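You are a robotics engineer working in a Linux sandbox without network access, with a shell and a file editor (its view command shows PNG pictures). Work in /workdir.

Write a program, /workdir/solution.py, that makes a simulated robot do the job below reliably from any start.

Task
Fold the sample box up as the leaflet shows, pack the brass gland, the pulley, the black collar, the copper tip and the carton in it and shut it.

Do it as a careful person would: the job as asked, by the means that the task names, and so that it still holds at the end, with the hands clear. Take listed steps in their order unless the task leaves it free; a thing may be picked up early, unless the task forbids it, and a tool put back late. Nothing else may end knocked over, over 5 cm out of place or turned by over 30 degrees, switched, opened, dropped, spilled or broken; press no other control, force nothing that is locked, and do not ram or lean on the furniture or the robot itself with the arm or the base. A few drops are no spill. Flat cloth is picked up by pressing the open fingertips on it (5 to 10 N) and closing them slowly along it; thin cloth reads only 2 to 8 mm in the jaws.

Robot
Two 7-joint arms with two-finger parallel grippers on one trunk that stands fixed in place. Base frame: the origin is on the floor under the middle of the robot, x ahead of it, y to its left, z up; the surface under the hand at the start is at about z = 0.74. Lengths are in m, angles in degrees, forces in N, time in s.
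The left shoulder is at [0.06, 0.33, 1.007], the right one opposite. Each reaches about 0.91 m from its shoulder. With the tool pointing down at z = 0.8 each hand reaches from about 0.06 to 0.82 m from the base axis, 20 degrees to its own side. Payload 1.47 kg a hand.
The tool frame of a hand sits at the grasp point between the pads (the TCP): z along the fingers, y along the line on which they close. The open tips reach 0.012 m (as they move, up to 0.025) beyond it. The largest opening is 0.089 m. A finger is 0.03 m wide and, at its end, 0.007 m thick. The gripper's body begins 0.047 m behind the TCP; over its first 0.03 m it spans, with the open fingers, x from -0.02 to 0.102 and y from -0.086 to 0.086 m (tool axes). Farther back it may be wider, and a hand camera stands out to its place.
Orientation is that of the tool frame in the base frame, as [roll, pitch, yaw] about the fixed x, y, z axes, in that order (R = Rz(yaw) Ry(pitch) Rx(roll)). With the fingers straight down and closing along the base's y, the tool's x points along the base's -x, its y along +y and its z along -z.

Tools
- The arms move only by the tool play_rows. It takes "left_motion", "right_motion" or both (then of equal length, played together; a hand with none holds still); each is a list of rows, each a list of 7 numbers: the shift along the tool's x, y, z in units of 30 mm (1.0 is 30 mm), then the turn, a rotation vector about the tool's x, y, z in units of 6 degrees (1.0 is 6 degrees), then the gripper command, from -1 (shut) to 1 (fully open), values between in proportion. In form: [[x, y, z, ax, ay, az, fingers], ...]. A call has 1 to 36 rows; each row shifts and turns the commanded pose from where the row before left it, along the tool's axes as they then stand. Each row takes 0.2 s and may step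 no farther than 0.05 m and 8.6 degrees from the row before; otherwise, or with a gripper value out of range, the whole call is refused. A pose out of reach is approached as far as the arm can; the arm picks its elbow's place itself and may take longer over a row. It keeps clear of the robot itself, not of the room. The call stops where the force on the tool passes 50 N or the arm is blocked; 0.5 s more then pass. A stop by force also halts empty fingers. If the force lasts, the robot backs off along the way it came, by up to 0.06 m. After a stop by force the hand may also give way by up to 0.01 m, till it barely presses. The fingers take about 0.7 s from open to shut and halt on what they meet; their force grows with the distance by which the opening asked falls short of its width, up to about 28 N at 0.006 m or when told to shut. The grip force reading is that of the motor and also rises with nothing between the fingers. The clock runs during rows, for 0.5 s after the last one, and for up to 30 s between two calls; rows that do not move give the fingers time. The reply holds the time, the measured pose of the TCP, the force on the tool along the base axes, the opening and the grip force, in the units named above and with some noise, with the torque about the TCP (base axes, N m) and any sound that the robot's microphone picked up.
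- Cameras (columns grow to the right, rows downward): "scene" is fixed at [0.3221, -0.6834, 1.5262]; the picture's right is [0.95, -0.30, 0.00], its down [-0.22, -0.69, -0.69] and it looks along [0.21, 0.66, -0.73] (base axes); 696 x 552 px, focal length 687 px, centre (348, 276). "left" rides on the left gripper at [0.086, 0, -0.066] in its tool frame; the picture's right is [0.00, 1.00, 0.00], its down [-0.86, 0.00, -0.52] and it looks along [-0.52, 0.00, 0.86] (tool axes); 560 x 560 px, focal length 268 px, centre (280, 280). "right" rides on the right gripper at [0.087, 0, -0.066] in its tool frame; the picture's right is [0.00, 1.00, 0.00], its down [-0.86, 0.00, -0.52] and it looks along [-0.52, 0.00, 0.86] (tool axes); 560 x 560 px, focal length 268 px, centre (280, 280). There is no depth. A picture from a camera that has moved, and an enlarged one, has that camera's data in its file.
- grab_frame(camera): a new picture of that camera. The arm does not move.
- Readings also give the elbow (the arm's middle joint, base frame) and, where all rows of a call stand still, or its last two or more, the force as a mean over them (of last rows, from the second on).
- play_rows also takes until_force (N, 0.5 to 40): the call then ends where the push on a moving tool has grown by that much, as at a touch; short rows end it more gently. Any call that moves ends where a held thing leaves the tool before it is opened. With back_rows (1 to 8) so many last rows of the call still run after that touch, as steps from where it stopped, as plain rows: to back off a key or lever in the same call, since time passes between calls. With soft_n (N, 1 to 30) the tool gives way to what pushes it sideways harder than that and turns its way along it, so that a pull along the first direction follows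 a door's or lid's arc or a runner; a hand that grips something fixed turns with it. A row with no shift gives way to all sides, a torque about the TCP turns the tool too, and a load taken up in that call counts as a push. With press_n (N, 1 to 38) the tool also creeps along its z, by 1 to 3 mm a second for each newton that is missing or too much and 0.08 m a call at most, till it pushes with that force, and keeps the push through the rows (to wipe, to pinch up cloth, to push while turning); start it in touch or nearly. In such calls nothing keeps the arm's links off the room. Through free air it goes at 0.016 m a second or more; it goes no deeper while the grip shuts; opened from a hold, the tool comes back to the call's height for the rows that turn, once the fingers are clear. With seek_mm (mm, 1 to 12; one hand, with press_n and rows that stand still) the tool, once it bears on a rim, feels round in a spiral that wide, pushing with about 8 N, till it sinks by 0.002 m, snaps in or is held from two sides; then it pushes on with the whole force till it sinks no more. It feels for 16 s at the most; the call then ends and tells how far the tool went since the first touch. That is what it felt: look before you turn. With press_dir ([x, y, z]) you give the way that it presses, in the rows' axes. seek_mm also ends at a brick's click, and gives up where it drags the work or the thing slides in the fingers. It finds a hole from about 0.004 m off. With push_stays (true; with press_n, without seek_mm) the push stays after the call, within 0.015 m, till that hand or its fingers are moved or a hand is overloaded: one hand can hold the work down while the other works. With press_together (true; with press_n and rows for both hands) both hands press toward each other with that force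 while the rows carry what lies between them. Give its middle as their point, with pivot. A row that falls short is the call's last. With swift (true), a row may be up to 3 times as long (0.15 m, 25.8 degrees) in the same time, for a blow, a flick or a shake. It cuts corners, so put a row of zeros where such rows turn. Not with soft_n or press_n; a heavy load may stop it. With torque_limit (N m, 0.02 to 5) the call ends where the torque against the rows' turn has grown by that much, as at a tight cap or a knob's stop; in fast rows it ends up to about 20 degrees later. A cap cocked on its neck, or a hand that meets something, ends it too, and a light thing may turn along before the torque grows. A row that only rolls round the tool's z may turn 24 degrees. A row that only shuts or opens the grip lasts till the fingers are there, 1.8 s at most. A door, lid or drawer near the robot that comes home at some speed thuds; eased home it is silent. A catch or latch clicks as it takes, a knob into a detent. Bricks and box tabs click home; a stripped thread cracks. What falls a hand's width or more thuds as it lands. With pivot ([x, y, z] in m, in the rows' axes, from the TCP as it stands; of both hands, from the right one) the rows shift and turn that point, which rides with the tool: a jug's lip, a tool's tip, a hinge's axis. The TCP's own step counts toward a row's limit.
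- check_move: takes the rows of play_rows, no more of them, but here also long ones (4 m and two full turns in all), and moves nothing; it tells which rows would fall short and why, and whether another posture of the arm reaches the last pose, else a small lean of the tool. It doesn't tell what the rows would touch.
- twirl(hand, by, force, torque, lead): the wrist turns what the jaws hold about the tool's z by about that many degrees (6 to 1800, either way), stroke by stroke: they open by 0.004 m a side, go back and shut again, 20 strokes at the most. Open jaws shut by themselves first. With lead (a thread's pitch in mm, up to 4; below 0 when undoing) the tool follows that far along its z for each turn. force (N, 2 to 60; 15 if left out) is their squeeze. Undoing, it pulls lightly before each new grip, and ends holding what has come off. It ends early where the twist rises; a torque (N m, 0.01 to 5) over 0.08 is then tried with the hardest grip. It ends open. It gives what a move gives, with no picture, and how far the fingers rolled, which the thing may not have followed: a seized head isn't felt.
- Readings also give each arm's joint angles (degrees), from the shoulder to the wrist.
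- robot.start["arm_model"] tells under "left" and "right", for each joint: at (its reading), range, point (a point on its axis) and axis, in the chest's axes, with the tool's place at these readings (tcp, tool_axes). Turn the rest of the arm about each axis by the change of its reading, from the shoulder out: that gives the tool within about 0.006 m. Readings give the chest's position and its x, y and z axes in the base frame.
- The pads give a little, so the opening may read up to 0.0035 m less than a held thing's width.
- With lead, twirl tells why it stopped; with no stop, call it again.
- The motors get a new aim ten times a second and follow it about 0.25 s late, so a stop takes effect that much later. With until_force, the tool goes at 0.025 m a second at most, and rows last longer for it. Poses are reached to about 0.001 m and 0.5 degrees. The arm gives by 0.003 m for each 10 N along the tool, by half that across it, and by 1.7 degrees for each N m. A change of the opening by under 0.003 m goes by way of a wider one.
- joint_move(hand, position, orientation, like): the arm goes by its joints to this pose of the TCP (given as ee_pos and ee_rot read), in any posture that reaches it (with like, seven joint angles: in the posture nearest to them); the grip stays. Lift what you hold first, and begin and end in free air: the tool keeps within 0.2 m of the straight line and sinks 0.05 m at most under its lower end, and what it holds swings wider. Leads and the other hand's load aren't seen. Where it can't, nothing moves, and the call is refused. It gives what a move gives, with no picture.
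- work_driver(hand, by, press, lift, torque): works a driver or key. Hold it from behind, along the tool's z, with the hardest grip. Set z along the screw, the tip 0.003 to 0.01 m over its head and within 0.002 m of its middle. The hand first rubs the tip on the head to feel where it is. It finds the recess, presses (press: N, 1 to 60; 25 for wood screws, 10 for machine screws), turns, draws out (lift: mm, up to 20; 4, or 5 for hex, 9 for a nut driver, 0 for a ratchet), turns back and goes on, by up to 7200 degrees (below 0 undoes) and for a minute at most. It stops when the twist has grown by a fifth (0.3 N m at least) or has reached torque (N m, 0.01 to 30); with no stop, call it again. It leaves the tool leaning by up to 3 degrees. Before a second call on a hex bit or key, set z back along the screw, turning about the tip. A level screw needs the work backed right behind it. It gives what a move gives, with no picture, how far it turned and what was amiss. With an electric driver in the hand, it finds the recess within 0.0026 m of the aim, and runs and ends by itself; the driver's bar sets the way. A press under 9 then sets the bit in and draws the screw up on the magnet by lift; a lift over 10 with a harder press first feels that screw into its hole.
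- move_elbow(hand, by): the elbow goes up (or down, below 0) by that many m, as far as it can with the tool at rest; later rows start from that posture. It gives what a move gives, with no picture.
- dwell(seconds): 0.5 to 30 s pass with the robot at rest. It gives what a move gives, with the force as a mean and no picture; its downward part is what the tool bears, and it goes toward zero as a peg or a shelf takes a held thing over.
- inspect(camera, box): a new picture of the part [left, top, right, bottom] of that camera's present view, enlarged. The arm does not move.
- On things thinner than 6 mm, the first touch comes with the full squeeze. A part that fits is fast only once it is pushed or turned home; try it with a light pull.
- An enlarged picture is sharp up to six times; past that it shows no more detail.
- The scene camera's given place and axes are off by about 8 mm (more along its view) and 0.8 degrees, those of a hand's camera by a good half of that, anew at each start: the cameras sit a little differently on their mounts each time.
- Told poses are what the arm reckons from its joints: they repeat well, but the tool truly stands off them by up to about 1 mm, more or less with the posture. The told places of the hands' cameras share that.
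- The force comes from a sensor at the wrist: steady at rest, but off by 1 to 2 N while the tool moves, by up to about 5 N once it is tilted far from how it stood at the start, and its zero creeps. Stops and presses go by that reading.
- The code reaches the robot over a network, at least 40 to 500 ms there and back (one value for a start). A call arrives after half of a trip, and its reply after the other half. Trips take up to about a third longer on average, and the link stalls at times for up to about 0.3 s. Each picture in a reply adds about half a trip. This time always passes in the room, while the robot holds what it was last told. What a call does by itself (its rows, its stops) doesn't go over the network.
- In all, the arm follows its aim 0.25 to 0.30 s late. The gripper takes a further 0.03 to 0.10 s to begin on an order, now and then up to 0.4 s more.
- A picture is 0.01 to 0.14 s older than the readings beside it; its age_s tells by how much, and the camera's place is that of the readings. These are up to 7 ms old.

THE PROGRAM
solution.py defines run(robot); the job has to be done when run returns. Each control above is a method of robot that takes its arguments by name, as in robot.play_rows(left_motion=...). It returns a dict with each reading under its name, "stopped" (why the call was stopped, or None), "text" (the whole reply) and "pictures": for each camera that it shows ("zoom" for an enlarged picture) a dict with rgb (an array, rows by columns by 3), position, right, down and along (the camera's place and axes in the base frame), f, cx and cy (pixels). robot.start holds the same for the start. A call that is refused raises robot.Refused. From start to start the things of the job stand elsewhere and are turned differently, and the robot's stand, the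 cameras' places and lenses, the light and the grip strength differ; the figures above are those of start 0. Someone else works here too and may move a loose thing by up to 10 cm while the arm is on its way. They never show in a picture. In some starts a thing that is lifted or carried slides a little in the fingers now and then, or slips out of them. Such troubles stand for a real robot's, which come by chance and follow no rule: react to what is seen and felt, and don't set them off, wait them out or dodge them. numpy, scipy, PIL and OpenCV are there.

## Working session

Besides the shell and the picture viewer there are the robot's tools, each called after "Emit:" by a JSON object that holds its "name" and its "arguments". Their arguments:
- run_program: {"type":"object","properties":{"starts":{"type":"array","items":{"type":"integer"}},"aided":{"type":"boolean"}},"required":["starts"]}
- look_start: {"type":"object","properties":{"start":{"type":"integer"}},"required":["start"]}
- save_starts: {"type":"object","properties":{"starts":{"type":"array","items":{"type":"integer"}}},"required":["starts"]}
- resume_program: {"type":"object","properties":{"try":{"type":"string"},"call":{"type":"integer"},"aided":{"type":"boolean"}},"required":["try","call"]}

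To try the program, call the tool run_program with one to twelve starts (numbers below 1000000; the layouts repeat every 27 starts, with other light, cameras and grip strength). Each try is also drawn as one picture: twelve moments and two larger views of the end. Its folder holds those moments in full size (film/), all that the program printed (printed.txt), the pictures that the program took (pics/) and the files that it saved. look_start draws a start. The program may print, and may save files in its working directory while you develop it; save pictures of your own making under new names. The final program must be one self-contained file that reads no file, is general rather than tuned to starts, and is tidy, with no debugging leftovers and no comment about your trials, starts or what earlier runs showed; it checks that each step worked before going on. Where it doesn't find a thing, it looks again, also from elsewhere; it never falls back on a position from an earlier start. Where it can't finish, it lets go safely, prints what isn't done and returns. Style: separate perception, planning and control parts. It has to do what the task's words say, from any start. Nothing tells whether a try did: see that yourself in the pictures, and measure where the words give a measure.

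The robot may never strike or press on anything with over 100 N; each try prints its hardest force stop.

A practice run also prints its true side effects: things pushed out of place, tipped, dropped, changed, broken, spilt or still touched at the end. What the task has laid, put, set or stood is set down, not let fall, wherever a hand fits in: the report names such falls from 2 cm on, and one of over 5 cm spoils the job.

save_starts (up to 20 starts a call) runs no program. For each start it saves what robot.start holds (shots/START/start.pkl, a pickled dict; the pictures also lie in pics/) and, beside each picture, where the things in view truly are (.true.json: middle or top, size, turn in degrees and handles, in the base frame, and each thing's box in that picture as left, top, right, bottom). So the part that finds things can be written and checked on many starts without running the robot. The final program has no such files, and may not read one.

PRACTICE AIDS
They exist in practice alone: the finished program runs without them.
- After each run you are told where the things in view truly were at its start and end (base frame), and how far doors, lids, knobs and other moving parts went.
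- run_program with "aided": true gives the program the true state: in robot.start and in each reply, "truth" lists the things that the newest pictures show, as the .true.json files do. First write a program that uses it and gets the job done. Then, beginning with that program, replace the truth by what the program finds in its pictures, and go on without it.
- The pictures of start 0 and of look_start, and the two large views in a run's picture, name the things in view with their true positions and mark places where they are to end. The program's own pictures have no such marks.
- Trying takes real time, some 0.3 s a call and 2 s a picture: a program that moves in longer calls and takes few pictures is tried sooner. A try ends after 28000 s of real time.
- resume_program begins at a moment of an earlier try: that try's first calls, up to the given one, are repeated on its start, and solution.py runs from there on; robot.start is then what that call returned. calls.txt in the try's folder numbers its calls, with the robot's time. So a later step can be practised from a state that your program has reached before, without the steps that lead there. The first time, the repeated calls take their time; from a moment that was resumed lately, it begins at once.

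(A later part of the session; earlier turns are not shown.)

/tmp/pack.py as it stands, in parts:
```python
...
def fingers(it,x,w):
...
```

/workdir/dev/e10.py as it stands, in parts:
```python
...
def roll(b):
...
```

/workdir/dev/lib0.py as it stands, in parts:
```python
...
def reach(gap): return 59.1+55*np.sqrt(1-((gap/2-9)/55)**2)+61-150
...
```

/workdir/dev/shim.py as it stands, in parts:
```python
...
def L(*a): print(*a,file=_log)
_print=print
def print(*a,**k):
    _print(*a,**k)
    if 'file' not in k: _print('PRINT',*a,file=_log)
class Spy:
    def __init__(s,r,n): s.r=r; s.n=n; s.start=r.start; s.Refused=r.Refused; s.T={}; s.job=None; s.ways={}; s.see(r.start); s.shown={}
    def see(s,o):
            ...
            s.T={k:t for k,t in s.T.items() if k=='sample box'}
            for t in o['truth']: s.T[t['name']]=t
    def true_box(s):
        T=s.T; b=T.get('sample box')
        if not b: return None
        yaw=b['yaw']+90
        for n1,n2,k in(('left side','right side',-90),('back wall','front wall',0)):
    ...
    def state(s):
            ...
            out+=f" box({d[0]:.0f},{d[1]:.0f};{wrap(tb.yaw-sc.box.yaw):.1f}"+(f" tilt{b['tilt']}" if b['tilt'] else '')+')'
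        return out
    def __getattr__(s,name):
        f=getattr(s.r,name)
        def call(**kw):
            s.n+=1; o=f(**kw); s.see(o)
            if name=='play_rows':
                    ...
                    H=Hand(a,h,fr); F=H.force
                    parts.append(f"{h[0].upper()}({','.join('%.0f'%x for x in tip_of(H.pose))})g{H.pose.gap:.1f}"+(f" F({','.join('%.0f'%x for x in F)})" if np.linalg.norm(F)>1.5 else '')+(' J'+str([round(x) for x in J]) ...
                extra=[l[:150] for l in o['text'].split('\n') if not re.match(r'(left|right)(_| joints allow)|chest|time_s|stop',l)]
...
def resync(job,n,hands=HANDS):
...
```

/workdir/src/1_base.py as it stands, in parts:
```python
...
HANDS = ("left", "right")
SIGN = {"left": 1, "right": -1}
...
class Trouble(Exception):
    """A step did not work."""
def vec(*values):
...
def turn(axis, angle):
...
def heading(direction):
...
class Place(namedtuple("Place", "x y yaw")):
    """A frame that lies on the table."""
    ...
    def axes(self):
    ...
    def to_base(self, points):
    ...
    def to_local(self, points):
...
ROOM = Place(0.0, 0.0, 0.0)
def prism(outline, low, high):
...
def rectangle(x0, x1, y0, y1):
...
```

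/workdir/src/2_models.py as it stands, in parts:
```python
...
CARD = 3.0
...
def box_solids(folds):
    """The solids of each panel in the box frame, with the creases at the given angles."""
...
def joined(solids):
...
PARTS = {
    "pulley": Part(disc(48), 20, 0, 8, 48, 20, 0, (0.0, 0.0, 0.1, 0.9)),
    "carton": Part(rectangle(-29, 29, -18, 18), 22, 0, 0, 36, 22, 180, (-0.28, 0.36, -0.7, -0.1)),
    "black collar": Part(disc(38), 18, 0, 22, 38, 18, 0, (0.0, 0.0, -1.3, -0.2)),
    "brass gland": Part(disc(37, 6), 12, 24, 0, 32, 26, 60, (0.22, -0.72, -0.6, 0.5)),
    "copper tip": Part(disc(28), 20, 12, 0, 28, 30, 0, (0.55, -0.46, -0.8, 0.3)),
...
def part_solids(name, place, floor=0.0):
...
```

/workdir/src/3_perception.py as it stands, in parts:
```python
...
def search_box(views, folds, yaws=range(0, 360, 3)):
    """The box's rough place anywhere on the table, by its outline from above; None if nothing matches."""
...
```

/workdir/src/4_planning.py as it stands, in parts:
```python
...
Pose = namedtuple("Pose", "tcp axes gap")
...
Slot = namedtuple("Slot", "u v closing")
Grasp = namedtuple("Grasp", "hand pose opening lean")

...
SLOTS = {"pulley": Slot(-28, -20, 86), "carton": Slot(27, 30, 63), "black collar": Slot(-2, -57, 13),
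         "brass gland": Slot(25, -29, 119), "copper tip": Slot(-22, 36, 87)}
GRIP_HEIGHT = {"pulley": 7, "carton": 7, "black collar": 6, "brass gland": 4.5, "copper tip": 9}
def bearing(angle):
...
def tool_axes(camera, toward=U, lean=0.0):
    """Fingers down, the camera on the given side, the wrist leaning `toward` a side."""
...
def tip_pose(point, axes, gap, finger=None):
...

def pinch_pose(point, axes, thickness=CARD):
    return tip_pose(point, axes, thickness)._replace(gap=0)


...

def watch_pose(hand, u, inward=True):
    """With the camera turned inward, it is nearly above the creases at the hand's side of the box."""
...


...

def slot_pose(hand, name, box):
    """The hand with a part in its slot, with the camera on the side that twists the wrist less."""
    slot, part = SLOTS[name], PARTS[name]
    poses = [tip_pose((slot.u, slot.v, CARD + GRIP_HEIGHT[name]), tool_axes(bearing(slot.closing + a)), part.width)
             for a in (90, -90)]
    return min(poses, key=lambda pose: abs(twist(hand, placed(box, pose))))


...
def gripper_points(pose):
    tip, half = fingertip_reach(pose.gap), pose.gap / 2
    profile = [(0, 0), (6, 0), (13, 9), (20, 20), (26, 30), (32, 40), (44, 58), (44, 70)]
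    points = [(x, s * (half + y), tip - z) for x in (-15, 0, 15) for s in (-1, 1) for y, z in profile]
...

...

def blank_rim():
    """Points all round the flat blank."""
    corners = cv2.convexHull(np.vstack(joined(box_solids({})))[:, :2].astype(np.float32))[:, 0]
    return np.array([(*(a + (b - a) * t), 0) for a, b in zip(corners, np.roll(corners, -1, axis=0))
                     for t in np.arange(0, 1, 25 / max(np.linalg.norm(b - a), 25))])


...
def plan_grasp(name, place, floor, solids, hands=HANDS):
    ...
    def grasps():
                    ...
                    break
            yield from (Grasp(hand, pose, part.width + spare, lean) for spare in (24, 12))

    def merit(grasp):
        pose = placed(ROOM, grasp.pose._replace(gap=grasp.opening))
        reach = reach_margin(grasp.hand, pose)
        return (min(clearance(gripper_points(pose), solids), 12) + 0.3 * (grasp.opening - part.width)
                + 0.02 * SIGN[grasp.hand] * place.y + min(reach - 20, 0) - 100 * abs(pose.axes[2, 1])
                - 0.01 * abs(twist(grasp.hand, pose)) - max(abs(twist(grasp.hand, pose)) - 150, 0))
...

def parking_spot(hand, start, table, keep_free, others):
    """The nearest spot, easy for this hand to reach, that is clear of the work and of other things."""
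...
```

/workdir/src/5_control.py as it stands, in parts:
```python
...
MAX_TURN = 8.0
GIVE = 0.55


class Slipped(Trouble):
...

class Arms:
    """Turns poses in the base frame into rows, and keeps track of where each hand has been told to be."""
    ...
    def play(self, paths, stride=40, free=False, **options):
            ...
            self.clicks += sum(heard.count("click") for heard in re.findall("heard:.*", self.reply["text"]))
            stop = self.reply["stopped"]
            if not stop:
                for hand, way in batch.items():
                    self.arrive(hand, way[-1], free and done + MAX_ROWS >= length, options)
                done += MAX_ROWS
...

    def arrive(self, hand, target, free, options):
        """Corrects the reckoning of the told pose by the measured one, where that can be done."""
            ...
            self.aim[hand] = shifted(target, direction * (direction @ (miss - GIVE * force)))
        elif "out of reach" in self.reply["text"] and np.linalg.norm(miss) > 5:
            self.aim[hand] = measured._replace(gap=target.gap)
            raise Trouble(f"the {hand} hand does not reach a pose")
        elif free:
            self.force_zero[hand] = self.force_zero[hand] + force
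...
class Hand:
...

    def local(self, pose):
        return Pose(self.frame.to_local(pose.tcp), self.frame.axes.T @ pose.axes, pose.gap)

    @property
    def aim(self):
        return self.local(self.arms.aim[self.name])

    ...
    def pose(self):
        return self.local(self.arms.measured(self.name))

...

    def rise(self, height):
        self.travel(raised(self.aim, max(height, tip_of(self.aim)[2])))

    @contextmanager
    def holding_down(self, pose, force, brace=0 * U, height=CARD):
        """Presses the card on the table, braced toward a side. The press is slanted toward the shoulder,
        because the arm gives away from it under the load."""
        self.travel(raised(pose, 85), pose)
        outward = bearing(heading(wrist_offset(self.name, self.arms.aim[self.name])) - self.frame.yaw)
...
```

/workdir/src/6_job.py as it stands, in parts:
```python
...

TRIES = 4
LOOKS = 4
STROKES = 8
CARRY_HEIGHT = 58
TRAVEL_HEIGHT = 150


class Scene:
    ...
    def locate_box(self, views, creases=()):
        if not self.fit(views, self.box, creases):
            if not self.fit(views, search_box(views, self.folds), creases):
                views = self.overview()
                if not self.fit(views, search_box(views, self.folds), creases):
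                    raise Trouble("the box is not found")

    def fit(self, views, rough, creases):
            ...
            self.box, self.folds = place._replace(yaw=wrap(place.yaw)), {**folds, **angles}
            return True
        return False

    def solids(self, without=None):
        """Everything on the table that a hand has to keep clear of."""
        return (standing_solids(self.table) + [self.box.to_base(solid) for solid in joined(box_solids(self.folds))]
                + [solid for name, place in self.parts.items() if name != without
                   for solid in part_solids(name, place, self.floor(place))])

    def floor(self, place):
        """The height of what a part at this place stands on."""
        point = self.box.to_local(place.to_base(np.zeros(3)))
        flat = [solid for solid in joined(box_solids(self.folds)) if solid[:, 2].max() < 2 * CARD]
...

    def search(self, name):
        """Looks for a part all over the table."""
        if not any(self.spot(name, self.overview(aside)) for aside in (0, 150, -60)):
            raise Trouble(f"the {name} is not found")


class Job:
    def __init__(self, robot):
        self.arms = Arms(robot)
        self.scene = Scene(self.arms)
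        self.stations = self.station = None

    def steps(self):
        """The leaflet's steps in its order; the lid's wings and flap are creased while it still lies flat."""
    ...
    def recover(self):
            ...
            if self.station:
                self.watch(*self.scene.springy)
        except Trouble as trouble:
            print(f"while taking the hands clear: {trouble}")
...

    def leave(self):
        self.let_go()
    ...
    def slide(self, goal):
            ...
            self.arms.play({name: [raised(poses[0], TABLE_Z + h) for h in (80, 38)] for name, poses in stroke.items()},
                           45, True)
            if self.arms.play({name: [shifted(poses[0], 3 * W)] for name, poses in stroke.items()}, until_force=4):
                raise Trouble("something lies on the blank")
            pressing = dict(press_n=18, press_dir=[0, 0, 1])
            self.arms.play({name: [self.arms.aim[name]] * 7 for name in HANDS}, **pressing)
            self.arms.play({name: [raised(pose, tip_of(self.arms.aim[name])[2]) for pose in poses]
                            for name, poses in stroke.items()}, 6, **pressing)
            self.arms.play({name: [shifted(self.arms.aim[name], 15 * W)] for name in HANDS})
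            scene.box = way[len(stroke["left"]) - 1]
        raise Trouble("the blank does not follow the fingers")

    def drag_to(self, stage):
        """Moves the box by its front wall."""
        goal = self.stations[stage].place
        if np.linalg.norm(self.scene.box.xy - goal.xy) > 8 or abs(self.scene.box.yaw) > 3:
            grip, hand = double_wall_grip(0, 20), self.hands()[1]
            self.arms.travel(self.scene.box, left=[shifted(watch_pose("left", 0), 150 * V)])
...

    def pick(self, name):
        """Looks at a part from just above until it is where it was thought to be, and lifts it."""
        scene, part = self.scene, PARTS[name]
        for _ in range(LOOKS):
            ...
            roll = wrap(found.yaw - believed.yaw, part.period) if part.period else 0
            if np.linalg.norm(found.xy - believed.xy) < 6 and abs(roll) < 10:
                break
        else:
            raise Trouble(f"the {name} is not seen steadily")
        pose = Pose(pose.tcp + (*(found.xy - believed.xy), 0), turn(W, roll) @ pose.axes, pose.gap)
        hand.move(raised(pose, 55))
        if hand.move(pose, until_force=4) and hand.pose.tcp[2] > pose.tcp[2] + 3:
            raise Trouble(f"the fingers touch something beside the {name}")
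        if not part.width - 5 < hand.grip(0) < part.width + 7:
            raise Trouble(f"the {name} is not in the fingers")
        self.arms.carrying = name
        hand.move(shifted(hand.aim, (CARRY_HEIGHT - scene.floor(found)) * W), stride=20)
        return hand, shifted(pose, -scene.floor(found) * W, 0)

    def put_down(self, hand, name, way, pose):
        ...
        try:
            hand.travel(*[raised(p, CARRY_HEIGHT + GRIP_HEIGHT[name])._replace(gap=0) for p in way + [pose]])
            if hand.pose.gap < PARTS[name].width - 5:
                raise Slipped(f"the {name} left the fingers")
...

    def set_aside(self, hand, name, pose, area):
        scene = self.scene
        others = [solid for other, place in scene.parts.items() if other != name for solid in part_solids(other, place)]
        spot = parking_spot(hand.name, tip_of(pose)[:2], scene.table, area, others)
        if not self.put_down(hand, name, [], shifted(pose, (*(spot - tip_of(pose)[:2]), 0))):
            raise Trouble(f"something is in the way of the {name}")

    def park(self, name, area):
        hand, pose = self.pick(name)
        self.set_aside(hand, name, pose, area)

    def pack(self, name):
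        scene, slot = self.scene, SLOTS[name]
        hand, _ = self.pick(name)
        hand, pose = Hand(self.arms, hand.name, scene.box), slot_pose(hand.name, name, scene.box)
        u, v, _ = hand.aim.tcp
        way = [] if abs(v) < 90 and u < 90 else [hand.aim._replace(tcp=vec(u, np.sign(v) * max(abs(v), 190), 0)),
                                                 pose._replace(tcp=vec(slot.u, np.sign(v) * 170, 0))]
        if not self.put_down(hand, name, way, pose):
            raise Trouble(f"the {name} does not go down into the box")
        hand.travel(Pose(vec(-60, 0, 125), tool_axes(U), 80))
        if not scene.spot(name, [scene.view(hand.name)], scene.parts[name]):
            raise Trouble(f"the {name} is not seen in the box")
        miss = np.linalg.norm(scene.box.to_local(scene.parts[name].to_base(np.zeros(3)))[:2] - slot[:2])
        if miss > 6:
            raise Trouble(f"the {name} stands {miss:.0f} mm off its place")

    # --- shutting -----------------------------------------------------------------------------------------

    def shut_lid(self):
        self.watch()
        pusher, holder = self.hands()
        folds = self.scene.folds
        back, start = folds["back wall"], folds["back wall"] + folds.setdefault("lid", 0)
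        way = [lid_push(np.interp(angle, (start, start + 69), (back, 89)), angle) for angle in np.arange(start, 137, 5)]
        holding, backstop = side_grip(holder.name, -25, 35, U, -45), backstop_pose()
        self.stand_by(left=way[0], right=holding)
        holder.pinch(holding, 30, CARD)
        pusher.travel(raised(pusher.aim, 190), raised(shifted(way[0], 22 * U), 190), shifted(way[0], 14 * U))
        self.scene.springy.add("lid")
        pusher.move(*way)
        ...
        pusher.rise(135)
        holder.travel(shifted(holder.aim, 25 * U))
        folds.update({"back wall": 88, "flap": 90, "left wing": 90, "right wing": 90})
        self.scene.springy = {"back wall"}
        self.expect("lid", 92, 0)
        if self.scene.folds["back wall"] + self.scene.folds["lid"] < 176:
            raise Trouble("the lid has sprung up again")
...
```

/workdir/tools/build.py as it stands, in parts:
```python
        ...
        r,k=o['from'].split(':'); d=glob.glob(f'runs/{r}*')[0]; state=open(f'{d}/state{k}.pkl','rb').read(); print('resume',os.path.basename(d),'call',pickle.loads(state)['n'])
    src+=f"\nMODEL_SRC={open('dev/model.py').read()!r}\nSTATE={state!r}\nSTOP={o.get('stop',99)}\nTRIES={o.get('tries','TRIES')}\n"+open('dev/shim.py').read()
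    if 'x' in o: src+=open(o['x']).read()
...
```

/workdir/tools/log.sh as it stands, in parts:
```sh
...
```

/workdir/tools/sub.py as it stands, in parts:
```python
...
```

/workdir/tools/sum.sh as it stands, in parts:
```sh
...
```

```bash
cd /workdir && cat runs/068*/log.txt | cut -c1-330
```

```text
start ([163.1, 41.2, -118.5, 149.7, 39.3, 52.8, 104.7], [-0.0929, 0.2348, 1.244]) ([175.4, -90.0, -87.6, 77.9, -76.8, 96.4, 74.5], [0.356, -0.301, 1.0089]) 785.4
448 787s R(111,-160,40)g69.9 J[148,-90,-85,103,-75,99,72]   wt=83 l=95 iw=96 fw=89 lf=84 rlw=89 rs=90 llw=89 ls=90 bw=87 lbe=90 box(0,-1;0.1)  
aside ([163.1, 41.2, -118.4, 149.7, 39.3, 52.8, 104.7], [-0.0929, 0.2348, 1.244]) ([147.9, -89.5, -85.2, 102.6, -75.2, 98.9, 72.4], [0.336, -0.442, 1.0141]) 787.0
449 789s L(-51,130,134)g71.6 J[158,56,-132,163,43,60,81] R(111,-159,135)g69.9 J[150,-82,-77,98,-67,106,73]    box(0,-1;0.1)  
spread ([158.3, 56.2, -131.7, 162.9, 43.2, 60.4, 81.1], [-0.1338, 0.211, 1.1989]) ([149.8, -82.2, -77.4, 97.9, -66.8, 105.7, 73.1], [0.3349, -0.4309, 1.0579]) 788.9
450 792s L(-43,242,179)g60.5 J[143,47,-148,154,25,70,-23] R(-40,-417,179)g61.3    box(0,-1;0.1)  
rest ([143.3, 47.3, -148.1, 154.5, 24.6, 69.7, -22.6], [-0.0721, 0.1969, 1.2391]) ([90.9, -98.6, -51.2, 147.9, -59.8, 117.0, 63.5], [0.106, -0.624, 0.996]) 792.3
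elbow up ([171.2, 40.3, -172.1, 155.5, 5.7, 64.5, -5.0], [-0.0869, 0.3001, 1.264]) ([90.9, -98.6, -51.2, 147.9, -59.8, 117.0, 63.5], [0.1052, -0.624, 0.9961]) 793.6
elbow up ([171.0, 40.3, -171.9, 155.5, 5.8, 64.6, -5.1], [-0.087, 0.299, 1.2639]) ([74.8, -78.8, -52.5, 150.3, -51.6, 97.3, 51.7], [0.0268, -0.6121, 1.095]) 794.9
jm ([-54.0, -57.5, 44.3, 152.9, 37.1, 78.2, -34.9], [-0.044, 0.125, 1.1958]) ([74.8, -78.9, -52.5, 150.3, -51.6, 97.3, 51.8], [0.0268, -0.6121, 1.095]) 800.7
['time_s: 800.7', 'stops so far: 1, the hardest at 50 N']
jm ([-54.0, -57.5, 44.3, 152.9, 37.1, 78.1, -34.9], [-0.044, 0.125, 1.1958]) ([-53.7, -57.7, 44.3, 153.1, 37.1, 78.4, -34.9], [-0.045, -0.1251, 1.1948]) 804.0
['time_s: 804.0', 'stops so far: 1, the hardest at 50 N']
455 805s L(-43,242,179)g60.5 R(-39,-417,179)g59.9    box(0,-1;0.1)  
456 808s L(-0,150,128)g87.5 R(0,-150,128)g88.0    box(0,-1;0.1)  
   FIT False n104 a0.29 [371.5  87.9  -0.4] {'left wing': 91, 'right wing': 91, 'flap': 52, 'back wall': 34} rbe=89 rfe=90 lfe=90 box(0,-1;0.1)
   FIT False n42 a0.25 [371.5  87.9  -0.4] {'left wing': 91, 'right wing': 91, 'flap': 52, 'back wall': 34}  box(0,-1;0.1)
459 813s L(0,151,320)g87.5 R(1,-150,321)g88.0    box(0,-1;0.1)  
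460 816s L(178,139,327)g87.5 R(180,-312,327)g88.0    box(0,-1;0.1)  
463 822s L(178,139,327)g87.5 J[-111,-9,118,93,8,83,-174] R(181,-312,327)g88.0 J[-111,-9,118,93,8,83,-174]    box(0,-1;0.1)  
466 824s L(-32,138,327)g87.5 J[-116,42,151,129,-19,90,-138] R(-29,-314,327)g88.0 J[-113,43,150,129,-20,90,-136]    box(0,-1;0.1)  
   FIT True n639 a0.80 [373.4  87.2 179.6] {'left wing': 91, 'right wing': 91, 'flap': 52, 'back wall': 105}  box(1,0;-179.9)
watch ([-115.5, 42.3, 151.0, 128.7, -19.2, 89.8, -137.7], [0.0131, 0.4882, 1.255]) ([-113.0, 43.2, 149.6, 128.6, -20.3, 90.4, -136.2], [0.019, -0.495, 1.252]) 824.2
```

```bash
cd /workdir && cat > /tmp/e.py <<'EOF'
exec(open('/workdir/tools/sub.py').read())
# reach handling
sub('5','''            stop = self.reply["stopped"]
            if not stop:
''','''            stop = self.reply["stopped"]
            if not stop:
                self.check_reach({hand: way[-1] for hand, way in batch.items()})
''')
sub('5','''        elif "out of reach" in self.reply["text"] and np.linalg.norm(miss) > 5:
            self.aim[hand] = measured._replace(gap=target.gap)
            raise Trouble(f"the {hand} hand does not reach a pose")
''','')
sub('5','''    def arrive(self, hand, target, free, options):''','''    def check_reach(self, targets):
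        short = re.search(r"(left|right) hand out of reach", self.reply["text"])
        if short and any(np.linalg.norm(self.measured(hand).tcp - target.tcp) > 5 for hand, target in targets.items()):
            self.aim.update({hand: self.measured(hand)._replace(gap=target.gap) for hand, target in targets.items()})
            raise OutOfReach(f"the {short[1]} hand does not reach a pose")

    def arrive(self, hand, target, free, options):''')
sub('5','''class Arms:''','''class OutOfReach(Trouble):
    """An arm has come to the end of its reach or of a joint."""


class Arms:''')
sub('5','''45, True)


class Hand:''','''45, True)

    def is_wound(self, hand):
        """Whether the shoulder's joints have wound up against each other, which costs reach."""
        return abs(self.reply[hand + "_joint angles"][2]) > 75

    def unwind(self, hand):
        """With the upper arm upright, these joints can turn back while the tool stays nearly at rest."""
        self.travel(ROOM, **{hand: [raised(Hand(self, hand, ROOM).aim, 200), upright_arm_pose(hand)]})
        self.reply = self.robot.move_elbow(hand=hand, by=0.3)
        self.reply = self.robot.joint_move(hand=hand, position=self.reply[hand + "_ee_pos"],
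                                           orientation=self.reply[hand + "_ee_rot"], like=UPRIGHT_ARM_JOINTS)
        self.aim[hand] = self.measured(hand)._replace(gap=self.aim[hand].gap)


class Hand:''')
sub('5','''GIVE = 0.55
''','''GIVE = 0.55
UPRIGHT_ARM_JOINTS = [4, -3, 0, 98, 0, 85, 0]
''')
sub('4','''def watch_pose(''','''def upright_arm_pose(hand):
    return Pose(vec(520, 300 * SIGN[hand], 340), tool_axes(U), 60)


def watch_pose(''')
sub('5','''    def rise(self, height):
        self.travel(raised(self.aim, max(height, tip_of(self.aim)[2])))
''','''    def rise(self, height):
        """Goes straight up or, where the arm cannot, up and a little toward the shoulder."""
        try:
            self.travel(raised(self.aim, max(height, tip_of(self.aim)[2])))
        except OutOfReach:
            inward = bearing(heading(self.frame.to_local(shoulder(self.name)) - self.aim.tcp))
            self.travel(raised(shifted(self.aim, 70 * inward), height))
''')
s=open('dev/shim.py').read()
a=s.index("+(' J'+str("); b=s.index("else ''))",a)+len("else ''))")
s=s[:a]+"+s.joints(h,o))"+s[b:]
s=s.replace('''    def __getattr__(s,name):''','''    def joints(s,h,o):
        J=np.array(o[h+'_joint angles']); old=s.shown.get(h,J*0)
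        if abs(J[2]-old[2])<30 and not(np.abs(J[[0,2,4,6]]).max()>170 and np.abs(J-old).max()>20): return ''
        s.shown[h]=J; return ' J'+str([round(x) for x in J]).replace(' ','')
    def __getattr__(s,name):''')
s=s.replace('''            return o
        return call''','''            elif name in('move_elbow','joint_move'): L(s.n,'%.0fs'%o['time_s'],name,kw['hand'],o[kw['hand']+'_joint angles'],o['stopped'] or '')
            return o
        return call''')
s=s.replace('''    if 'file' not in k: _print('PRINT',*a,file=_log)''','''    if 'file' not in k: _print('PRINT',*a,file=_log)
    if sys.exc_info()[0] and not isinstance(sys.exc_info()[1],Trouble): L(traceback.format_exc())''')
s=s.replace('''            for t in o['truth']: s.T[t['name']]=t''','''            for t in o['truth']:
                s.T[t['name']]=t; n=t['name']
                if n in PARTS or n=='sample box':
                    c=np.array(t['centre'])*1000; old=s.seen.get(n); s.seen[n]=c
                    if old is not None and np.linalg.norm(c-old)>15 and not (s.job and (s.job.arms.carrying==n or n=='sample box' and s.pressing)): L('   MOVED',n,c-old,'tilt',t['tilt'])''')
s=s.replace("s.ways={}; s.see(r.start); s.shown={}","s.ways={}; s.seen={}; s.pressing=False; s.see(r.start); s.shown={}")
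s=s.replace("s.n+=1; o=f(**kw); s.see(o)","s.n+=1; s.pressing='press_n' in kw or name=='play_rows' and 0<s.job.arms.reply['right_finger_gap']<.02 and s.job.arms.reply['right_gripper_force']>10; o=f(**kw); s.see(o)")
open('dev/shim.py','w').write(s)
EOF
python3 /tmp/e.py; sed -i 's/|thud|/|thud|MOVED|joint_move|/' tools/sum.sh; cat > dev/exp.py <<'EOF'

def experiment(job):
    resync(job,447)
    a=job.arms; r=a.robot; left,right=job.hands()
    def J(t): L(t,*[(a.reply[h+'_joint angles'],a.reply[h+'_elbow']) for h in HANDS],a.reply['time_s'])
    right.rise(135)
    job.spread(); J('spread')
    for h in HANDS: a.unwind(h); J('unwound')
    for _ in range(2):
        a.travel(ROOM,**{h:[rest_pose(h)] for h in HANDS}); J('rest')
        a.travel(job.scene.box,**{h:[watch_pose(h,0)] for h in HANDS}); J('watch')
        a.travel(job.scene.box,**{h:[watch_pose(h,150)] for h in HANDS}); J('watch far')
EOF
python3 tools/build.py from=065_start5:19 x=dev/exp.py
```

```text
resume 065_start5 call 415
```

Emit:
{"name": "resume_program", "arguments": {"try": "065_start5", "call": 447, "aided": true}}

```text
start 5: the program ran to its end; ended at 820 s after 15 calls; force stops 0; side effects: none; picture: runs/069_start5/film.png
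truly, at the start (base frame, m): sample box middle [0.537, 0.089, 0.741], turned -72.0 degrees; brass gland middle [0.499, 0.387, 0.753], turned -128.0 degrees; sample box inside top [0.538, 0.09, 0.743], turned -72.0 degrees; pulley middle [0.597, 0.345, 0.75], turned 88.0 degrees; black collar middle [0.52, 0.469, 0.749], turned -164.0 degrees; copper tip middle [0.587, -0.172, 0.755], turned 105.0 degrees; carton middle [0.523, -0.134, 0.751], turned -107.0 degrees; sample box right front ear middle [0.481, -0.044, 0.741], turned to -0.0 degrees (shut 90.0, open 0.0); sample box right side middle [0.57, -0.014, 0.741], turned to 0.0 degrees (shut 90.0, open 0.0); sample box wall top middle [0.425, 0.053, 0.741], turned to -0.0 degrees (shut 90.0, open 0.0); sample box inner wall middle [0.401, 0.045, 0.741], turned to 0.0 degrees (shut 90.0, open 0.0); sample box front wall middle [0.449, 0.061, 0.741], turned to -0.0 degrees (shut 90.0, open 0.0); sample box left front ear middle [0.413, 0.164, 0.741], turned to -0.0 degrees (shut 90.0, open 0.0); sample box left side middle [0.503, 0.193, 0.741], turned to 0.0 degrees (shut 90.0, open 0.0); sample box right back ear middle [0.657, 0.014, 0.741], turned to 0.0 degrees (shut 90.0, open 0.0); sample box left back ear middle [0.589, 0.221, 0.741], turned to 0.0 degrees (shut 90.0, open 0.0)
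truly, at the end (base frame, m): sample box middle [0.372, 0.087, 0.741], turned -90.0 degrees; sample box inside top [0.374, 0.087, 0.743], turned -90.0 degrees; sample box right back ear middle [0.438, 0.025, 0.764], turned to 89.4 degrees (shut 90.0, open 0.0); sample box left back ear middle [0.439, 0.148, 0.764], turned to 89.6 degrees (shut 90.0, open 0.0); sample box right lid wing middle [0.377, 0.005, 0.767], turned to 89.0 degrees (shut 90.0, open 0.0); sample box left lid wing middle [0.378, 0.169, 0.767], turned to 88.9 degrees (shut 90.0, open 0.0); sample box right side middle [0.372, 0.0, 0.764], turned to 89.6 degrees (shut 90.0, open 0.0); sample box left side middle [0.373, 0.173, 0.764], turned to 89.6 degrees (shut 90.0, open 0.0); sample box back wall middle [0.442, 0.086, 0.764], turned to 87.3 degrees (shut 90.0, open 0.0); sample box lid middle [0.379, 0.087, 0.784], turned to 95.0 degrees (shut 90.0, open 0.0); sample box wall top middle [0.306, 0.087, 0.787], turned to 83.4 degrees (shut 90.0, open 0.0); sample box lid flap middle [0.315, 0.087, 0.763], turned to 84.4 degrees (shut 90.0, open 0.0); sample box inner wall middle [0.31, 0.087, 0.765], turned to 95.7 degrees (shut 90.0, open 0.0); sample box front wall middle [0.303, 0.087, 0.764], turned to 89.4 degrees (shut 90.0, open 0.0); leaflet middle [0.847, -0.299, 0.873], turned -94.0 degrees
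truly, parts that move: sample box right front ear turns from 90 (shut) to 0 (open) degrees: -0 at the start, -0 to -0 on the way, -0 at the end; sample box right side turns from 90 (shut) to 0 (open) degrees: 0 at the start, 0 to 89.6 on the way, 89.6 at the end; sample box wall top turns from 90 (shut) to 0 (open) degrees: -0 at the start, -0 to 83.4 on the way, 83.4 at the end; sample box inner wall turns from 90 (shut) to 0 (open) degrees: 0 at the start, 0 to 95.7 on the way, 95.7 at the end; sample box front wall turns from 90 (shut) to 0 (open) degrees: -0 at the start, -0 to 89.4 on the way, 89.4 at the end; sample box left front ear turns from 90 (shut) to 0 (open) degrees: -0 at the start, -0 to -0 on the way, -0 at the end; sample box left side turns from 90 (shut) to 0 (open) degrees: 0 at the start, 0 to 89.6 on the way, 89.6 at the end; sample box right back ear turns from 90 (shut) to 0 (open) degrees: 0 at the start, 0 to 89.4 on the way, 89.4 at the end
```

```bash
cd /workdir && cat runs/069*/log.txt | cut -c1-250
```

```text
448 786s R(113,-10,70)g69.9 J[175,-82,-89,78,-69,96,75]   bw=87 wt=83 lbe=90 l=95 iw=96 fw=89 lf=84 rlw=89 rs=90 llw=89 ls=90 box(0,-1;0.1)  right hand out of reach, approached as far as the arm can: row 2 (row 2: joint 1 at its end (1 is at the shou
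449 788s R(62,-59,134)g69.9    box(0,-1;0.1)  
450 790s L(-51,131,135)g71.6 J[158,56,-132,163,43,60,81] R(62,-130,135)g69.9    box(0,-1;0.1)  
spread ([158.3, 56.0, -131.9, 162.8, 43.0, 60.3, 81.0], [-0.1331, 0.2111, 1.2]) ([149.9, -79.6, -78.6, 105.1, -63.0, 100.7, 79.9], [0.3339, -0.4289, 1.07]) 789.6
451 793s L(147,214,319)g60.5    box(0,-1;0.1)  
452 794s move_elbow left [139.8, 4.7, -138.2, 102.4, 3.2, 81.2, 1.2] 
453 798s joint_move left [8.3, -3.4, -4.5, 102.2, -0.3, 81.3, 4.2] 
unwound ([8.3, -3.4, -4.5, 102.2, -0.3, 81.3, 4.2], [0.0948, 0.329, 1.3028]) ([149.9, -79.6, -78.6, 105.2, -63.0, 100.7, 79.9], [0.3331, -0.429, 1.07]) 798.0
454 801s R(151,-387,320)g61.3 J[123,-72,-56,96,-65,120,51]    box(0,-1;0.2)  
455 803s move_elbow right [64.4, -6.3, -57.2, 102.1, -5.4, 81.6, 8.0] 
456 805s joint_move right [4.5, -3.4, -0.8, 102.2, 0.0, 81.2, 3.7] 
unwound ([8.4, -3.4, -4.5, 102.3, -0.4, 81.3, 4.2], [0.0948, 0.329, 1.3028]) ([4.5, -3.4, -0.8, 102.2, 0.0, 81.2, 3.7], [0.0948, -0.328, 1.3031]) 804.6
457 807s L(-43,242,178)g60.5 J[2,-40,-2,156,-1,64,1] R(-39,-418,179)g61.3 J[3,-40,-2,156,-2,64,2]    box(0,-1;0.1)  
rest ([1.7, -39.8, -1.5, 155.7, -1.2, 64.1, 0.9], [-0.0871, 0.3361, 1.266]) ([2.7, -40.2, -2.5, 155.8, -1.8, 64.5, 1.5], [-0.089, -0.339, 1.2648]) 806.7
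458 810s L(-0,150,128)g87.5 R(-2,-150,127)g88.0    box(0,-1;0.1)  
watch ([27.1, -21.6, -10.6, 153.2, -5.5, 48.0, -69.6], [0.0111, 0.366, 1.2981]) ([33.0, -4.4, 7.9, 137.2, 0.8, 47.4, -49.3], [0.081, -0.308, 1.3032]) 809.9
459 812s L(150,150,128)g87.5 R(151,-150,127)g88.0    box(0,-1;0.1)  
watch far ([25.5, 6.8, -14.5, 124.2, 2.6, 49.1, -81.1], [0.143, 0.305, 1.292]) ([26.8, 17.4, 3.5, 109.7, -1.4, 53.2, -58.6], [0.181, -0.265, 1.2709]) 811.7
460 815s L(-43,242,180)g59.7 R(-38,-419,178)g59.9    box(0,-1;0.1)  
rest ([9.4, -40.8, -8.5, 155.8, -6.0, 64.5, 5.5], [-0.089, 0.3619, 1.2632]) ([5.5, -39.9, -5.2, 155.6, -3.5, 64.3, 3.0], [-0.087, -0.3489, 1.265]) 814.9
461 818s L(-1,151,127)g87.5 R(-0,-149,129)g88.0    box(0,-1;0.1)  
watch ([35.6, -22.1, -19.3, 152.9, -9.6, 48.7, -66.5], [0.0181, 0.381, 1.2969]) ([36.3, -4.4, 4.7, 137.1, 0.3, 47.2, -48.8], [0.0811, -0.3088, 1.303]) 818.2
462 820s L(150,149,127)g87.5 R(150,-151,127)g88.0    box(0,-1;0.1)  
watch far ([35.0, 7.5, -24.1, 123.8, 3.9, 49.6, -81.9], [0.143, 0.298, 1.291]) ([29.5, 17.1, 0.5, 110.1, -0.1, 52.8, -59.5], [0.1779, -0.2621, 1.2722]) 819.8
```

```bash
cd /workdir && cat > /tmp/e.py <<'EOF'
exec(open('/workdir/tools/sub.py').read())
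sub('5','[2]) > 75','[2]) > 50')
sub('4','''def blank_rim():
    """Points all round the flat blank."""
    corners = cv2.convexHull(np.vstack(joined(box_solids({})))[:, :2].astype(np.float32))[:, 0]
    return np.array([(*(a + (b - a) * t), 0) for a, b in zip(corners, np.roll(corners, -1, axis=0))
                     for t in np.arange(0, 1, 25 / max(np.linalg.norm(b - a), 25))])
''','''def rim_of(points, spacing):
    """Points on the table all round the hull of the given ones."""
    corners = cv2.convexHull(np.array(points, np.float32)[:, :2].copy())[:, 0]
    return np.array([(*(a + (b - a) * t), 0) for a, b in zip(corners, np.roll(corners, -1, axis=0))
                     for t in np.arange(0, 1, spacing / max(np.linalg.norm(b - a), spacing))])


def blank_rim():
    return rim_of(np.vstack(joined(box_solids({}))), 25)
''')
sub('4','(26, 30), (32, 40),','(26, 30), (29, 35), (32, 40),')
sub('4','"hand pose opening lean"','"hand pose opening lean room"')
sub('4','''            yield from (Grasp(hand, pose, part.width + spare, lean) for spare in (24, 12))
''','''            for opening in (part.width + 24, part.width + 12):
                room = clearance(gripper_points(placed(ROOM, pose._replace(gap=opening))), solids)
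                yield Grasp(hand, pose, opening, lean, room)
''')
sub('4','''        pose = placed(ROOM, grasp.pose._replace(gap=grasp.opening))
        reach = reach_margin(grasp.hand, pose)
        return (min(clearance(gripper_points(pose), solids), 12) + 0.3 * (grasp.opening - part.width)
''','''        pose = placed(ROOM, grasp.pose)
        reach = reach_margin(grasp.hand, pose)
        return (min(grasp.room, 12) + 0.3 * (grasp.opening - part.width)
''')
sub('4','''def slot_pose(hand, name, box):
    """The hand with a part in its slot, with the camera on the side that twists the wrist less."""
    slot, part = SLOTS[name], PARTS[name]
    poses = [tip_pose((slot.u, slot.v, CARD + GRIP_HEIGHT[name]), tool_axes(bearing(slot.closing + a)), part.width)
             for a in (90, -90)]
    return min(poses, key=lambda pose: abs(twist(hand, placed(box, pose))))
''','''def slot_pose(name, slot, side=90):
    return tip_pose((slot.u, slot.v, CARD + GRIP_HEIGHT[name]), tool_axes(bearing(slot.closing + side)),
                    PARTS[name].width)


def look_in_pose():
    return Pose(vec(-60, 0, 125), tool_axes(U), 80)
''')
sub('4','''def parking_spot(''','''def fence(u0, u1, v):
    """Solids as high as the walls, all round a rectangle of the box's floor."""
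    return [prism(rectangle(*sides), 0, 47) for sides in (
        (-999, u0, -999, 999), (u1, 999, -999, 999), (-999, 999, v, 999), (-999, 999, -999, -v))]


WALLS = fence(-60.8, 64.2, 85)
FREE_FLOOR = fence(-55, 64, 79)


def lies_in_box(name, place, box):
    """Whether the part stands clear of where the lid's flap and wings go."""
    return clearance(box.to_local(np.vstack(part_solids(name, place))), FREE_FLOOR) > -2


def choose_slot(name, solids):
    """The part's own slot or, if something is in its way, the nearest place with room for it and the fingers."""
    part, own = PARTS[name], SLOTS[name]

    def room(spots, closing):
        pose = slot_pose(name, Slot(0, 0, closing))._replace(gap=part.width + 7)
        body = rim_of(part.outline, 8) @ turn(W, closing + 90).T + CARD * W
        return np.min([distances(spots[:, None] + points, solid).min(1) for points, limits in (
            (body, FREE_FLOOR), (gripper_points(pose), WALLS)) for solid in limits + solids], axis=0)
    if room(vec(own.u, own.v, 0)[None], own.closing)[0] > -1:
        return own
    spots = np.array(list(itertools.product(range(-42, 51, 4), range(-66, 67, 4), [0])))
    closings = own.closing + np.arange(-90, 90, 15)
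    merits = np.array([np.minimum(room(spots, closing), 2.5) - 0.003 * abs(closing - own.closing)
                       for closing in closings]) - 0.02 * np.linalg.norm(spots[:, :2] - own[:2], axis=1)
    turned, spot = np.unravel_index(np.argmax(merits), merits.shape)
    return Slot(*spots[spot, :2], closings[turned])


def plan_packing(hand, name, box, solids):
    """The hand with a part at its place in the box, with the camera on the side that twists the wrist less."""
    slot = choose_slot(name, [box.to_local(solid) for solid in solids])
    return min((slot_pose(name, slot, side) for side in (90, -90)), key=lambda pose: abs(twist(hand, placed(box, pose))))


def parking_spot(''')
EOF
python3 /tmp/e.py; cat > /tmp/t.py <<'EOF'
exec(open('/workdir/tools/lib.py').read())
def sol(n,s): return [ROOM.to_local(x) for x in part_solids(n,Place(s.u,s.v,s.closing+90),CARD)]
def room(name,slot,solids):
    part=PARTS[name]; pose=slot_pose(name,slot)._replace(gap=part.width+7); body=rim_of(part.outline,8)@turn(W,slot.closing+90).T+(slot.u,slot.v,CARD)
    return [round(clearance(p,l),1) for p,l in ((body,FREE_FLOOR),(gripper_points(pose),WALLS),(body,solids),(gripper_points(pose),solids))]
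S=[]
for n,s in SLOTS.items(): print(n,room(n,s,S)); S+=sol(n,s)
rng=np.random.default_rng(0)
for k in range(8):
    names=list(SLOTS); j=k%3; S=[]; out=[]; t=time.time()
    for i,n in enumerate(names):
        s=choose_slot(n,S)
        if i==j: s=s._replace(u=s.u+rng.uniform(-4,14)*-np.sign(s.u),v=s.v+rng.uniform(-4,14)*-np.sign(s.v))
        out.append(f'{vec(*s)}{min(room(n,s,S))}'); S+=sol(n,s)
    print(j,*out,round(time.time()-t,1))
EOF
python3 /tmp/t.py
```

```text
pulley [np.float64(3.1), np.float64(4.6), 999.0, 999.0]
carton [np.float64(3.0), np.float64(0.9), np.float64(27.7), np.float64(7.7)]
black collar [np.float64(3.0), np.float64(1.8), np.float64(2.5), np.float64(3.6)]
brass gland [np.float64(22.8), np.float64(1.1), np.float64(3.0), np.float64(3.0)]
copper tip [np.float64(19.0), np.float64(1.8), np.float64(3.5), np.float64(2.1)]
0 [-20.5 -19.1  86. ]5.5 [27. 30. 63.]0.9 [ -2. -57.  13.]-0.8 [ 34. -30.  89.]1.8 [-22.  36.  87.]1.0 0.8
1 [-28. -20.  86.]3.1 [30.3 33.7 63. ]-1.3 [ -2. -57.  13.]1.8 [ 25. -29. 119.]1.1 [-22.  36.  87.]1.8 0.0
2 [-28. -20.  86.]3.1 [27. 30. 63.]0.9 [  8.6 -44.6  13. ]-6.5 [ 42. -34.  89.]-0.4 [-22.  36.  87.]1.8 0.7
0 [-21.1 -10.9  86. ]10.0 [27. 30. 63.]0.9 [ -2. -57.  13.]1.8 [ 34. -30.  89.]1.8 [-26.  42.  87.]-1.2 1.7
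1 [-28. -20.  86.]3.1 [21.2 17.2 63. ]0.3 [ -2. -57.  13.]1.8 [ -6.  58. 179.]1.1 [-34.  38. 102.]0.4 1.6
2 [-28. -20.  86.]3.1 [27. 30. 63.]0.9 [  8.7 -61.   13. ]-2.2 [ 38. -34. 104.]-0.1 [-22.  36.  87.]1.8 0.7
0 [-16.6 -23.4  86. ]4.1 [27. 30. 63.]0.9 [ 10. -58.  13.]0.6 [-26.  34.  89.]1.1 [ 46. -26.  87.]0.7 2.2
1 [-28. -20.  86.]3.1 [17.9 30.8 63. ]2.4 [ -2. -57.  13.]1.8 [ 25. -29. 119.]1.1 [-30.  38.  87.]0.4 1.0
```

```bash
cd /workdir && cat > /tmp/e.py <<'EOF'
exec(open('/workdir/tools/sub.py').read())
sub('6','TRIES = 4\n','TRIES = 5\n')
sub('6','''        if not self.fit(views, self.box, creases):
            if not self.fit(views, search_box(views, self.folds), creases):
                views = self.overview()
                if not self.fit(views, search_box(views, self.folds), creases):
                    raise Trouble("the box is not found")
''','''        yaws = self.box.yaw + (np.arange(-45, 46, 3) if self.folds else np.arange(0, 360, 3))
        if not self.fit(views, self.box, creases):
            if not self.fit(views, search_box(views, self.folds, yaws), creases):
                views = self.overview()
                if not self.fit(views, search_box(views, self.folds, yaws), creases):
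                    raise Trouble("the box is not found")
''')
sub('6','''    def search(self, name):
        """Looks for a part all over the table."""
        if not any(self.spot(name, self.overview(aside)) for aside in (0, 150, -60)):
            raise Trouble(f"the {name} is not found")
''','''    def search(self, name):
        """Looks for a part all over the table."""
        if not any(self.spot(name, self.overview(aside)) for aside in (0, 150, -60)):
            raise Trouble(f"the {name} is not found")

    def holds(self, name):
        return lies_in_box(name, self.parts[name], self.box)
''')
sub('6','''        self.stations = self.station = None
''','''        self.stations = self.station = None
        self.packed = set()
''')
sub('6','''            try:
                step()
                return True
            except Trouble as trouble:
''','''            try:
                self.unwind()
                step()
                return True
            except Exception as trouble:
''')
sub('6','''                self.watch(*self.scene.springy)
        except Trouble as trouble:''','''                self.watch(*self.scene.springy)
        except Exception as trouble:''')
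sub('6','''    def leave(self):''','''    def unwind(self):
        for hand in filter(self.arms.is_wound, HANDS):
            self.spread()
            self.arms.unwind(hand)

    def leave(self):''')
sub('6','''    def pick(self, name):
        """Looks at a part from just above until it is where it was thought to be, and lifts it."""
''','''    def approach(self, name):
        """Looks at a part from just above until it is where it was thought to be. Gives the grasp for it."""
''')
sub('6','''            if np.linalg.norm(found.xy - believed.xy) < 6 and abs(roll) < 10:
                break
        else:
            raise Trouble(f"the {name} is not seen steadily")
        pose = Pose(pose.tcp + (*(found.xy - believed.xy), 0), turn(W, roll) @ pose.axes, pose.gap)
        hand.move(raised(pose, 55))
''','''            if np.linalg.norm(found.xy - believed.xy) < 6 and abs(roll) < 10:
                return grasp._replace(
                    pose=Pose(pose.tcp + (*(found.xy - believed.xy), 0), turn(W, roll) @ pose.axes, pose.gap))
        raise Trouble(f"the {name} is not seen steadily")

    def pick(self, name, grasp):
        """Lifts a part. Gives the pose in which the hand would hold it on the table."""
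        hand, pose, part = Hand(self.arms, grasp.hand, ROOM), grasp.pose, PARTS[name]
        floor = self.scene.floor(self.scene.parts[name])
        hand.move(raised(pose, 55))
''')
sub('6','''        hand.move(shifted(hand.aim, (CARRY_HEIGHT - scene.floor(found)) * W), stride=20)
        return hand, shifted(pose, -scene.floor(found) * W, 0)
''','''        hand.move(shifted(hand.aim, (CARRY_HEIGHT - floor) * W), stride=20)
        return shifted(pose, -floor * W, 0)
''')
sub('6','''            hand.travel(*[raised(p, CARRY_HEIGHT + GRIP_HEIGHT[name])._replace(gap=0) for p in way + [pose]])
''','''            hand.travel(*[raised(p._replace(gap=PARTS[name].width), CARRY_HEIGHT + GRIP_HEIGHT[name])._replace(gap=0)
                          for p in [hand.aim, *way, pose]])
''')
s=open('src/6_job.py').read()
a=s.index('    def set_aside('); b=s.index('    # --- shutting')
s=s[:a]+'''    def set_aside(self, hand, name, pose, area):
        scene, start = self.scene, tip_of(pose)[:2]
        spot = parking_spot(hand, start, scene.table, area, scene.other_parts(name))
        if not self.put_down(Hand(self.arms, hand, ROOM), name, [], shifted(pose, (*(spot - start), 0))):
            raise Trouble(f"something is in the way of the {name}")

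    def park(self, name, area):
        grasp = self.approach(name)
        self.set_aside(grasp.hand, name, self.pick(name, grasp), area)

    def put_in(self, name):
        """Takes a part into the box from the side, clear of the lid. One that has slid into it is set down anew."""
        scene, grasp = self.scene, self.approach(name)
        if scene.holds(name) and grasp.room < 1:
            return
        hand, pose = Hand(self.arms, grasp.hand, scene.box), plan_packing(grasp.hand, name, scene.box,
                                                                          scene.other_parts(name))
        self.pick(name, grasp)
        if not self.put_down(hand, name, way_into_box(hand.aim, pose), pose):
            self.set_aside(hand.name, name, Hand(self.arms, hand.name, ROOM).local(
                placed(scene.box, shifted(pose, -CARD * W))), work_area([self.station]))
            raise Trouble(f"the {name} does not go down into the box")

    def pack(self, name):
        """Packs this part, and again any earlier one that is no longer seen in the box."""
        scene, due = self.scene, list(SLOTS)[:list(SLOTS).index(name) + 1]
        for part in due:
            if part not in self.packed:
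                self.put_in(part)
                self.packed.add(part)
        self.watch()
        self.work_alone("left")
        self.arms.travel(scene.box, left=[look_in_pose()])
        view = scene.view("left")
        for part in due:
            if not scene.spot(part, [view], scene.parts[part]) or not scene.holds(part):
                self.packed.remove(part)
        if len(self.packed) < len(due):
            raise Trouble("not seen in the box: " + ", ".join(part for part in due if part not in self.packed))

'''+s[b:]
open('src/6_job.py','w').write(s)
sub('6','''        return (standing_solids(self.table) + [self.box.to_base(solid) for solid in joined(box_solids(self.folds))]
                + [solid for name, place in self.parts.items() if name != without
                   for solid in part_solids(name, place, self.floor(place))])
''','''        return (standing_solids(self.table) + [self.box.to_base(solid) for solid in joined(box_solids(self.folds))]
                + self.other_parts(without))

    def other_parts(self, name):
        return [solid for other, place in self.parts.items() if other != name
                for solid in part_solids(other, place, self.floor(place))]
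''')
sub('6','def solids(self, without=None):','def solids(self, without):')
sub('4','''def parking_spot(''','''def way_into_box(start, goal):
    """From beside or behind the lid, the way leads along the box's side first."""
    u, v, _ = start.tcp
    if abs(v) < 90 and u < 90:
        return []
    return [start._replace(tcp=vec(u, np.sign(v) * max(abs(v), 190), 0)),
            goal._replace(tcp=vec(goal.tcp[0], np.sign(v) * 170, 0))]


def parking_spot(''')
sub('6','''        back, start = folds["back wall"], folds["back wall"] + folds.setdefault("lid", 0)
''','''        if folds["back wall"] + folds.setdefault("lid", 0) > SHUT:
            return
        back, start = folds["back wall"], min(folds["back wall"] + folds["lid"], 120)
''')
sub('6','''        holder.travel(shifted(holder.aim, 25 * U))
''','''        holder.travel(shifted(holder.aim, 25 * U), shifted(backstop, (25, -130, 45)))
''')
sub('6','["lid"] < 176:','["lid"] < SHUT:')
sub('6','TRAVEL_HEIGHT = 150\n','TRAVEL_HEIGHT = 150\nSHUT = 176\n')
EOF
python3 /tmp/e.py; python3 tools/build.py; grep -n "raised(p._replace" -B3 -A3 src/6_job.py
```

```text
437-    def put_down(self, hand, name, way, pose):
438-        """Carries the part along a way and lowers it till it stands."""
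439-        try:
440:            hand.travel(*[raised(p._replace(gap=PARTS[name].width), CARRY_HEIGHT + GRIP_HEIGHT[name])._replace(gap=0)
441-                          for p in [hand.aim, *way, pose]])
442-            if hand.pose.gap < PARTS[name].width - 5:
443-                raise Slipped(f"the {name} left the fingers")
```

```bash
cd /workdir && cat > /tmp/e.py <<'EOF'
exec(open('/workdir/tools/sub.py').read())
sub('6','''raised(p._replace(gap=PARTS[name].width), CARRY_HEIGHT + GRIP_HEIGHT[name])._replace(gap=0)
''','''raised(p, CARRY_HEIGHT + GRIP_HEIGHT[name])._replace(gap=0)
''')
sub('6','''            self.set_aside(hand.name, name, Hand(self.arms, hand.name, ROOM).local(
                placed(scene.box, shifted(pose, -CARD * W))), work_area([self.station]))
''','''            on_table = seen_from(ROOM, placed(scene.box, shifted(pose, -CARD * W)))
            self.set_aside(hand.name, name, on_table, work_area([self.station]))
''')
sub('4','''def pinch_pose(''','''def seen_from(frame, pose):
    return Pose(frame.to_local(pose.tcp), frame.axes.T @ pose.axes, pose.gap)


def pinch_pose(''')
sub('5','''    def local(self, pose):
        return Pose(self.frame.to_local(pose.tcp), self.frame.axes.T @ pose.axes, pose.gap)

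''','')
sub('5','self.local(self.arms.aim[self.name])','seen_from(self.frame, self.arms.aim[self.name])')
sub('5','self.local(self.arms.measured(self.name))','seen_from(self.frame, self.arms.measured(self.name))')
EOF
python3 /tmp/e.py; python3 tools/build.py; sh tools/log.sh 065_start5 1 2 230 | head -24
```

```text
## 1 make room to fold (resume at call 10)
11 23s L(340,225,328)g88.8 R(340,-225,328)g88.8    box(-0,-1;-0.1)  
12 28s L(540,238,219)g88.8 R(540,-23,218)g88.8    box(-0,-1;-0.0)  
   FIT True n376 a0.94 [536.5  89.9  18.1] {}  box(0,-1;-0.0)
15 31s L(541,203,38)g0.0 R(530,-23,38)g0.0    box(0,-1;-0.0)  
16 33s L(542,203,6)g0.0 R(532,-23,6)g0.0    box(0,-1;-0.0)  
17 35s L(543,203,3)g0.0 F(-6,1,17) R(532,-23,3)g0.0 F(-6,-5,18)  P18  box(2,-0;-0.0)  
18 36s L(537,202,3)g0.0 R(526,-23,4)g0.0 F(-1,-1,1) stopped in row 6 (right hand): the force on the tool passed its limit at 50 N (the reading P18  box(-6,2;-0.2)  
PRINT make room to fold: stopped in row 6 (right hand): the force on the tool passed its limit at 50 N (the readings are from after the stop); the commanded pose is now the measured one
19 38s L(537,202,150)g0.0    box(-6,2;-0.2)  
20 40s R(524,-23,150)g0.0    box(-6,2;-0.2)  
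21 42s L(537,202,149)g0.0 R(524,-130,149)g0.0    box(-6,2;-0.2)  
22 43s L(540,237,217)g88.0 R(540,-23,218)g88.0    box(-6,2;-0.2)  
   FIT True n377 a0.94 [530.2  90.5  18. ] {}  box(-0,-0;-0.1)
25 46s L(536,204,39)g0.0 R(525,-23,38)g0.0    box(-0,-0;-0.1)  
26 48s L(536,204,6)g0.0 R(525,-22,6)g0.0    box(-0,-0;-0.1)  
27 50s L(537,203,2)g0.0 F(-5,2,17) R(527,-22,3)g0.0 F(-6,-5,19)  P18  box(1,-1;0.1)  
28 54s L(509,195,3)g0.0 F(-1,2,17) R(436,-14,3)g0.0 F(8,-2,18)  P18  box(-46,12;-11.9)  
29 55s L(504,196,6)g0.0 R(425,-16,6)g0.0    box(-50,14;-12.9)  
30 57s L(504,195,134)g0.0 R(425,-131,136)g0.0    box(14,-2;5.1)  
31 59s L(520,220,217)g88.0 R(520,-39,217)g88.3    box(14,-2;5.2)  
   FIT True n369 a0.97 [478.   88.3   5.1] {}  box(0,-0;0.1)
34 61s L(429,190,37)g0.0 R(447,-22,38)g0.0    box(0,-0;0.1)  
35 63s L(429,191,5)g0.0 R(447,-21,6)g0.0    box(0,-0;0.1)  
```

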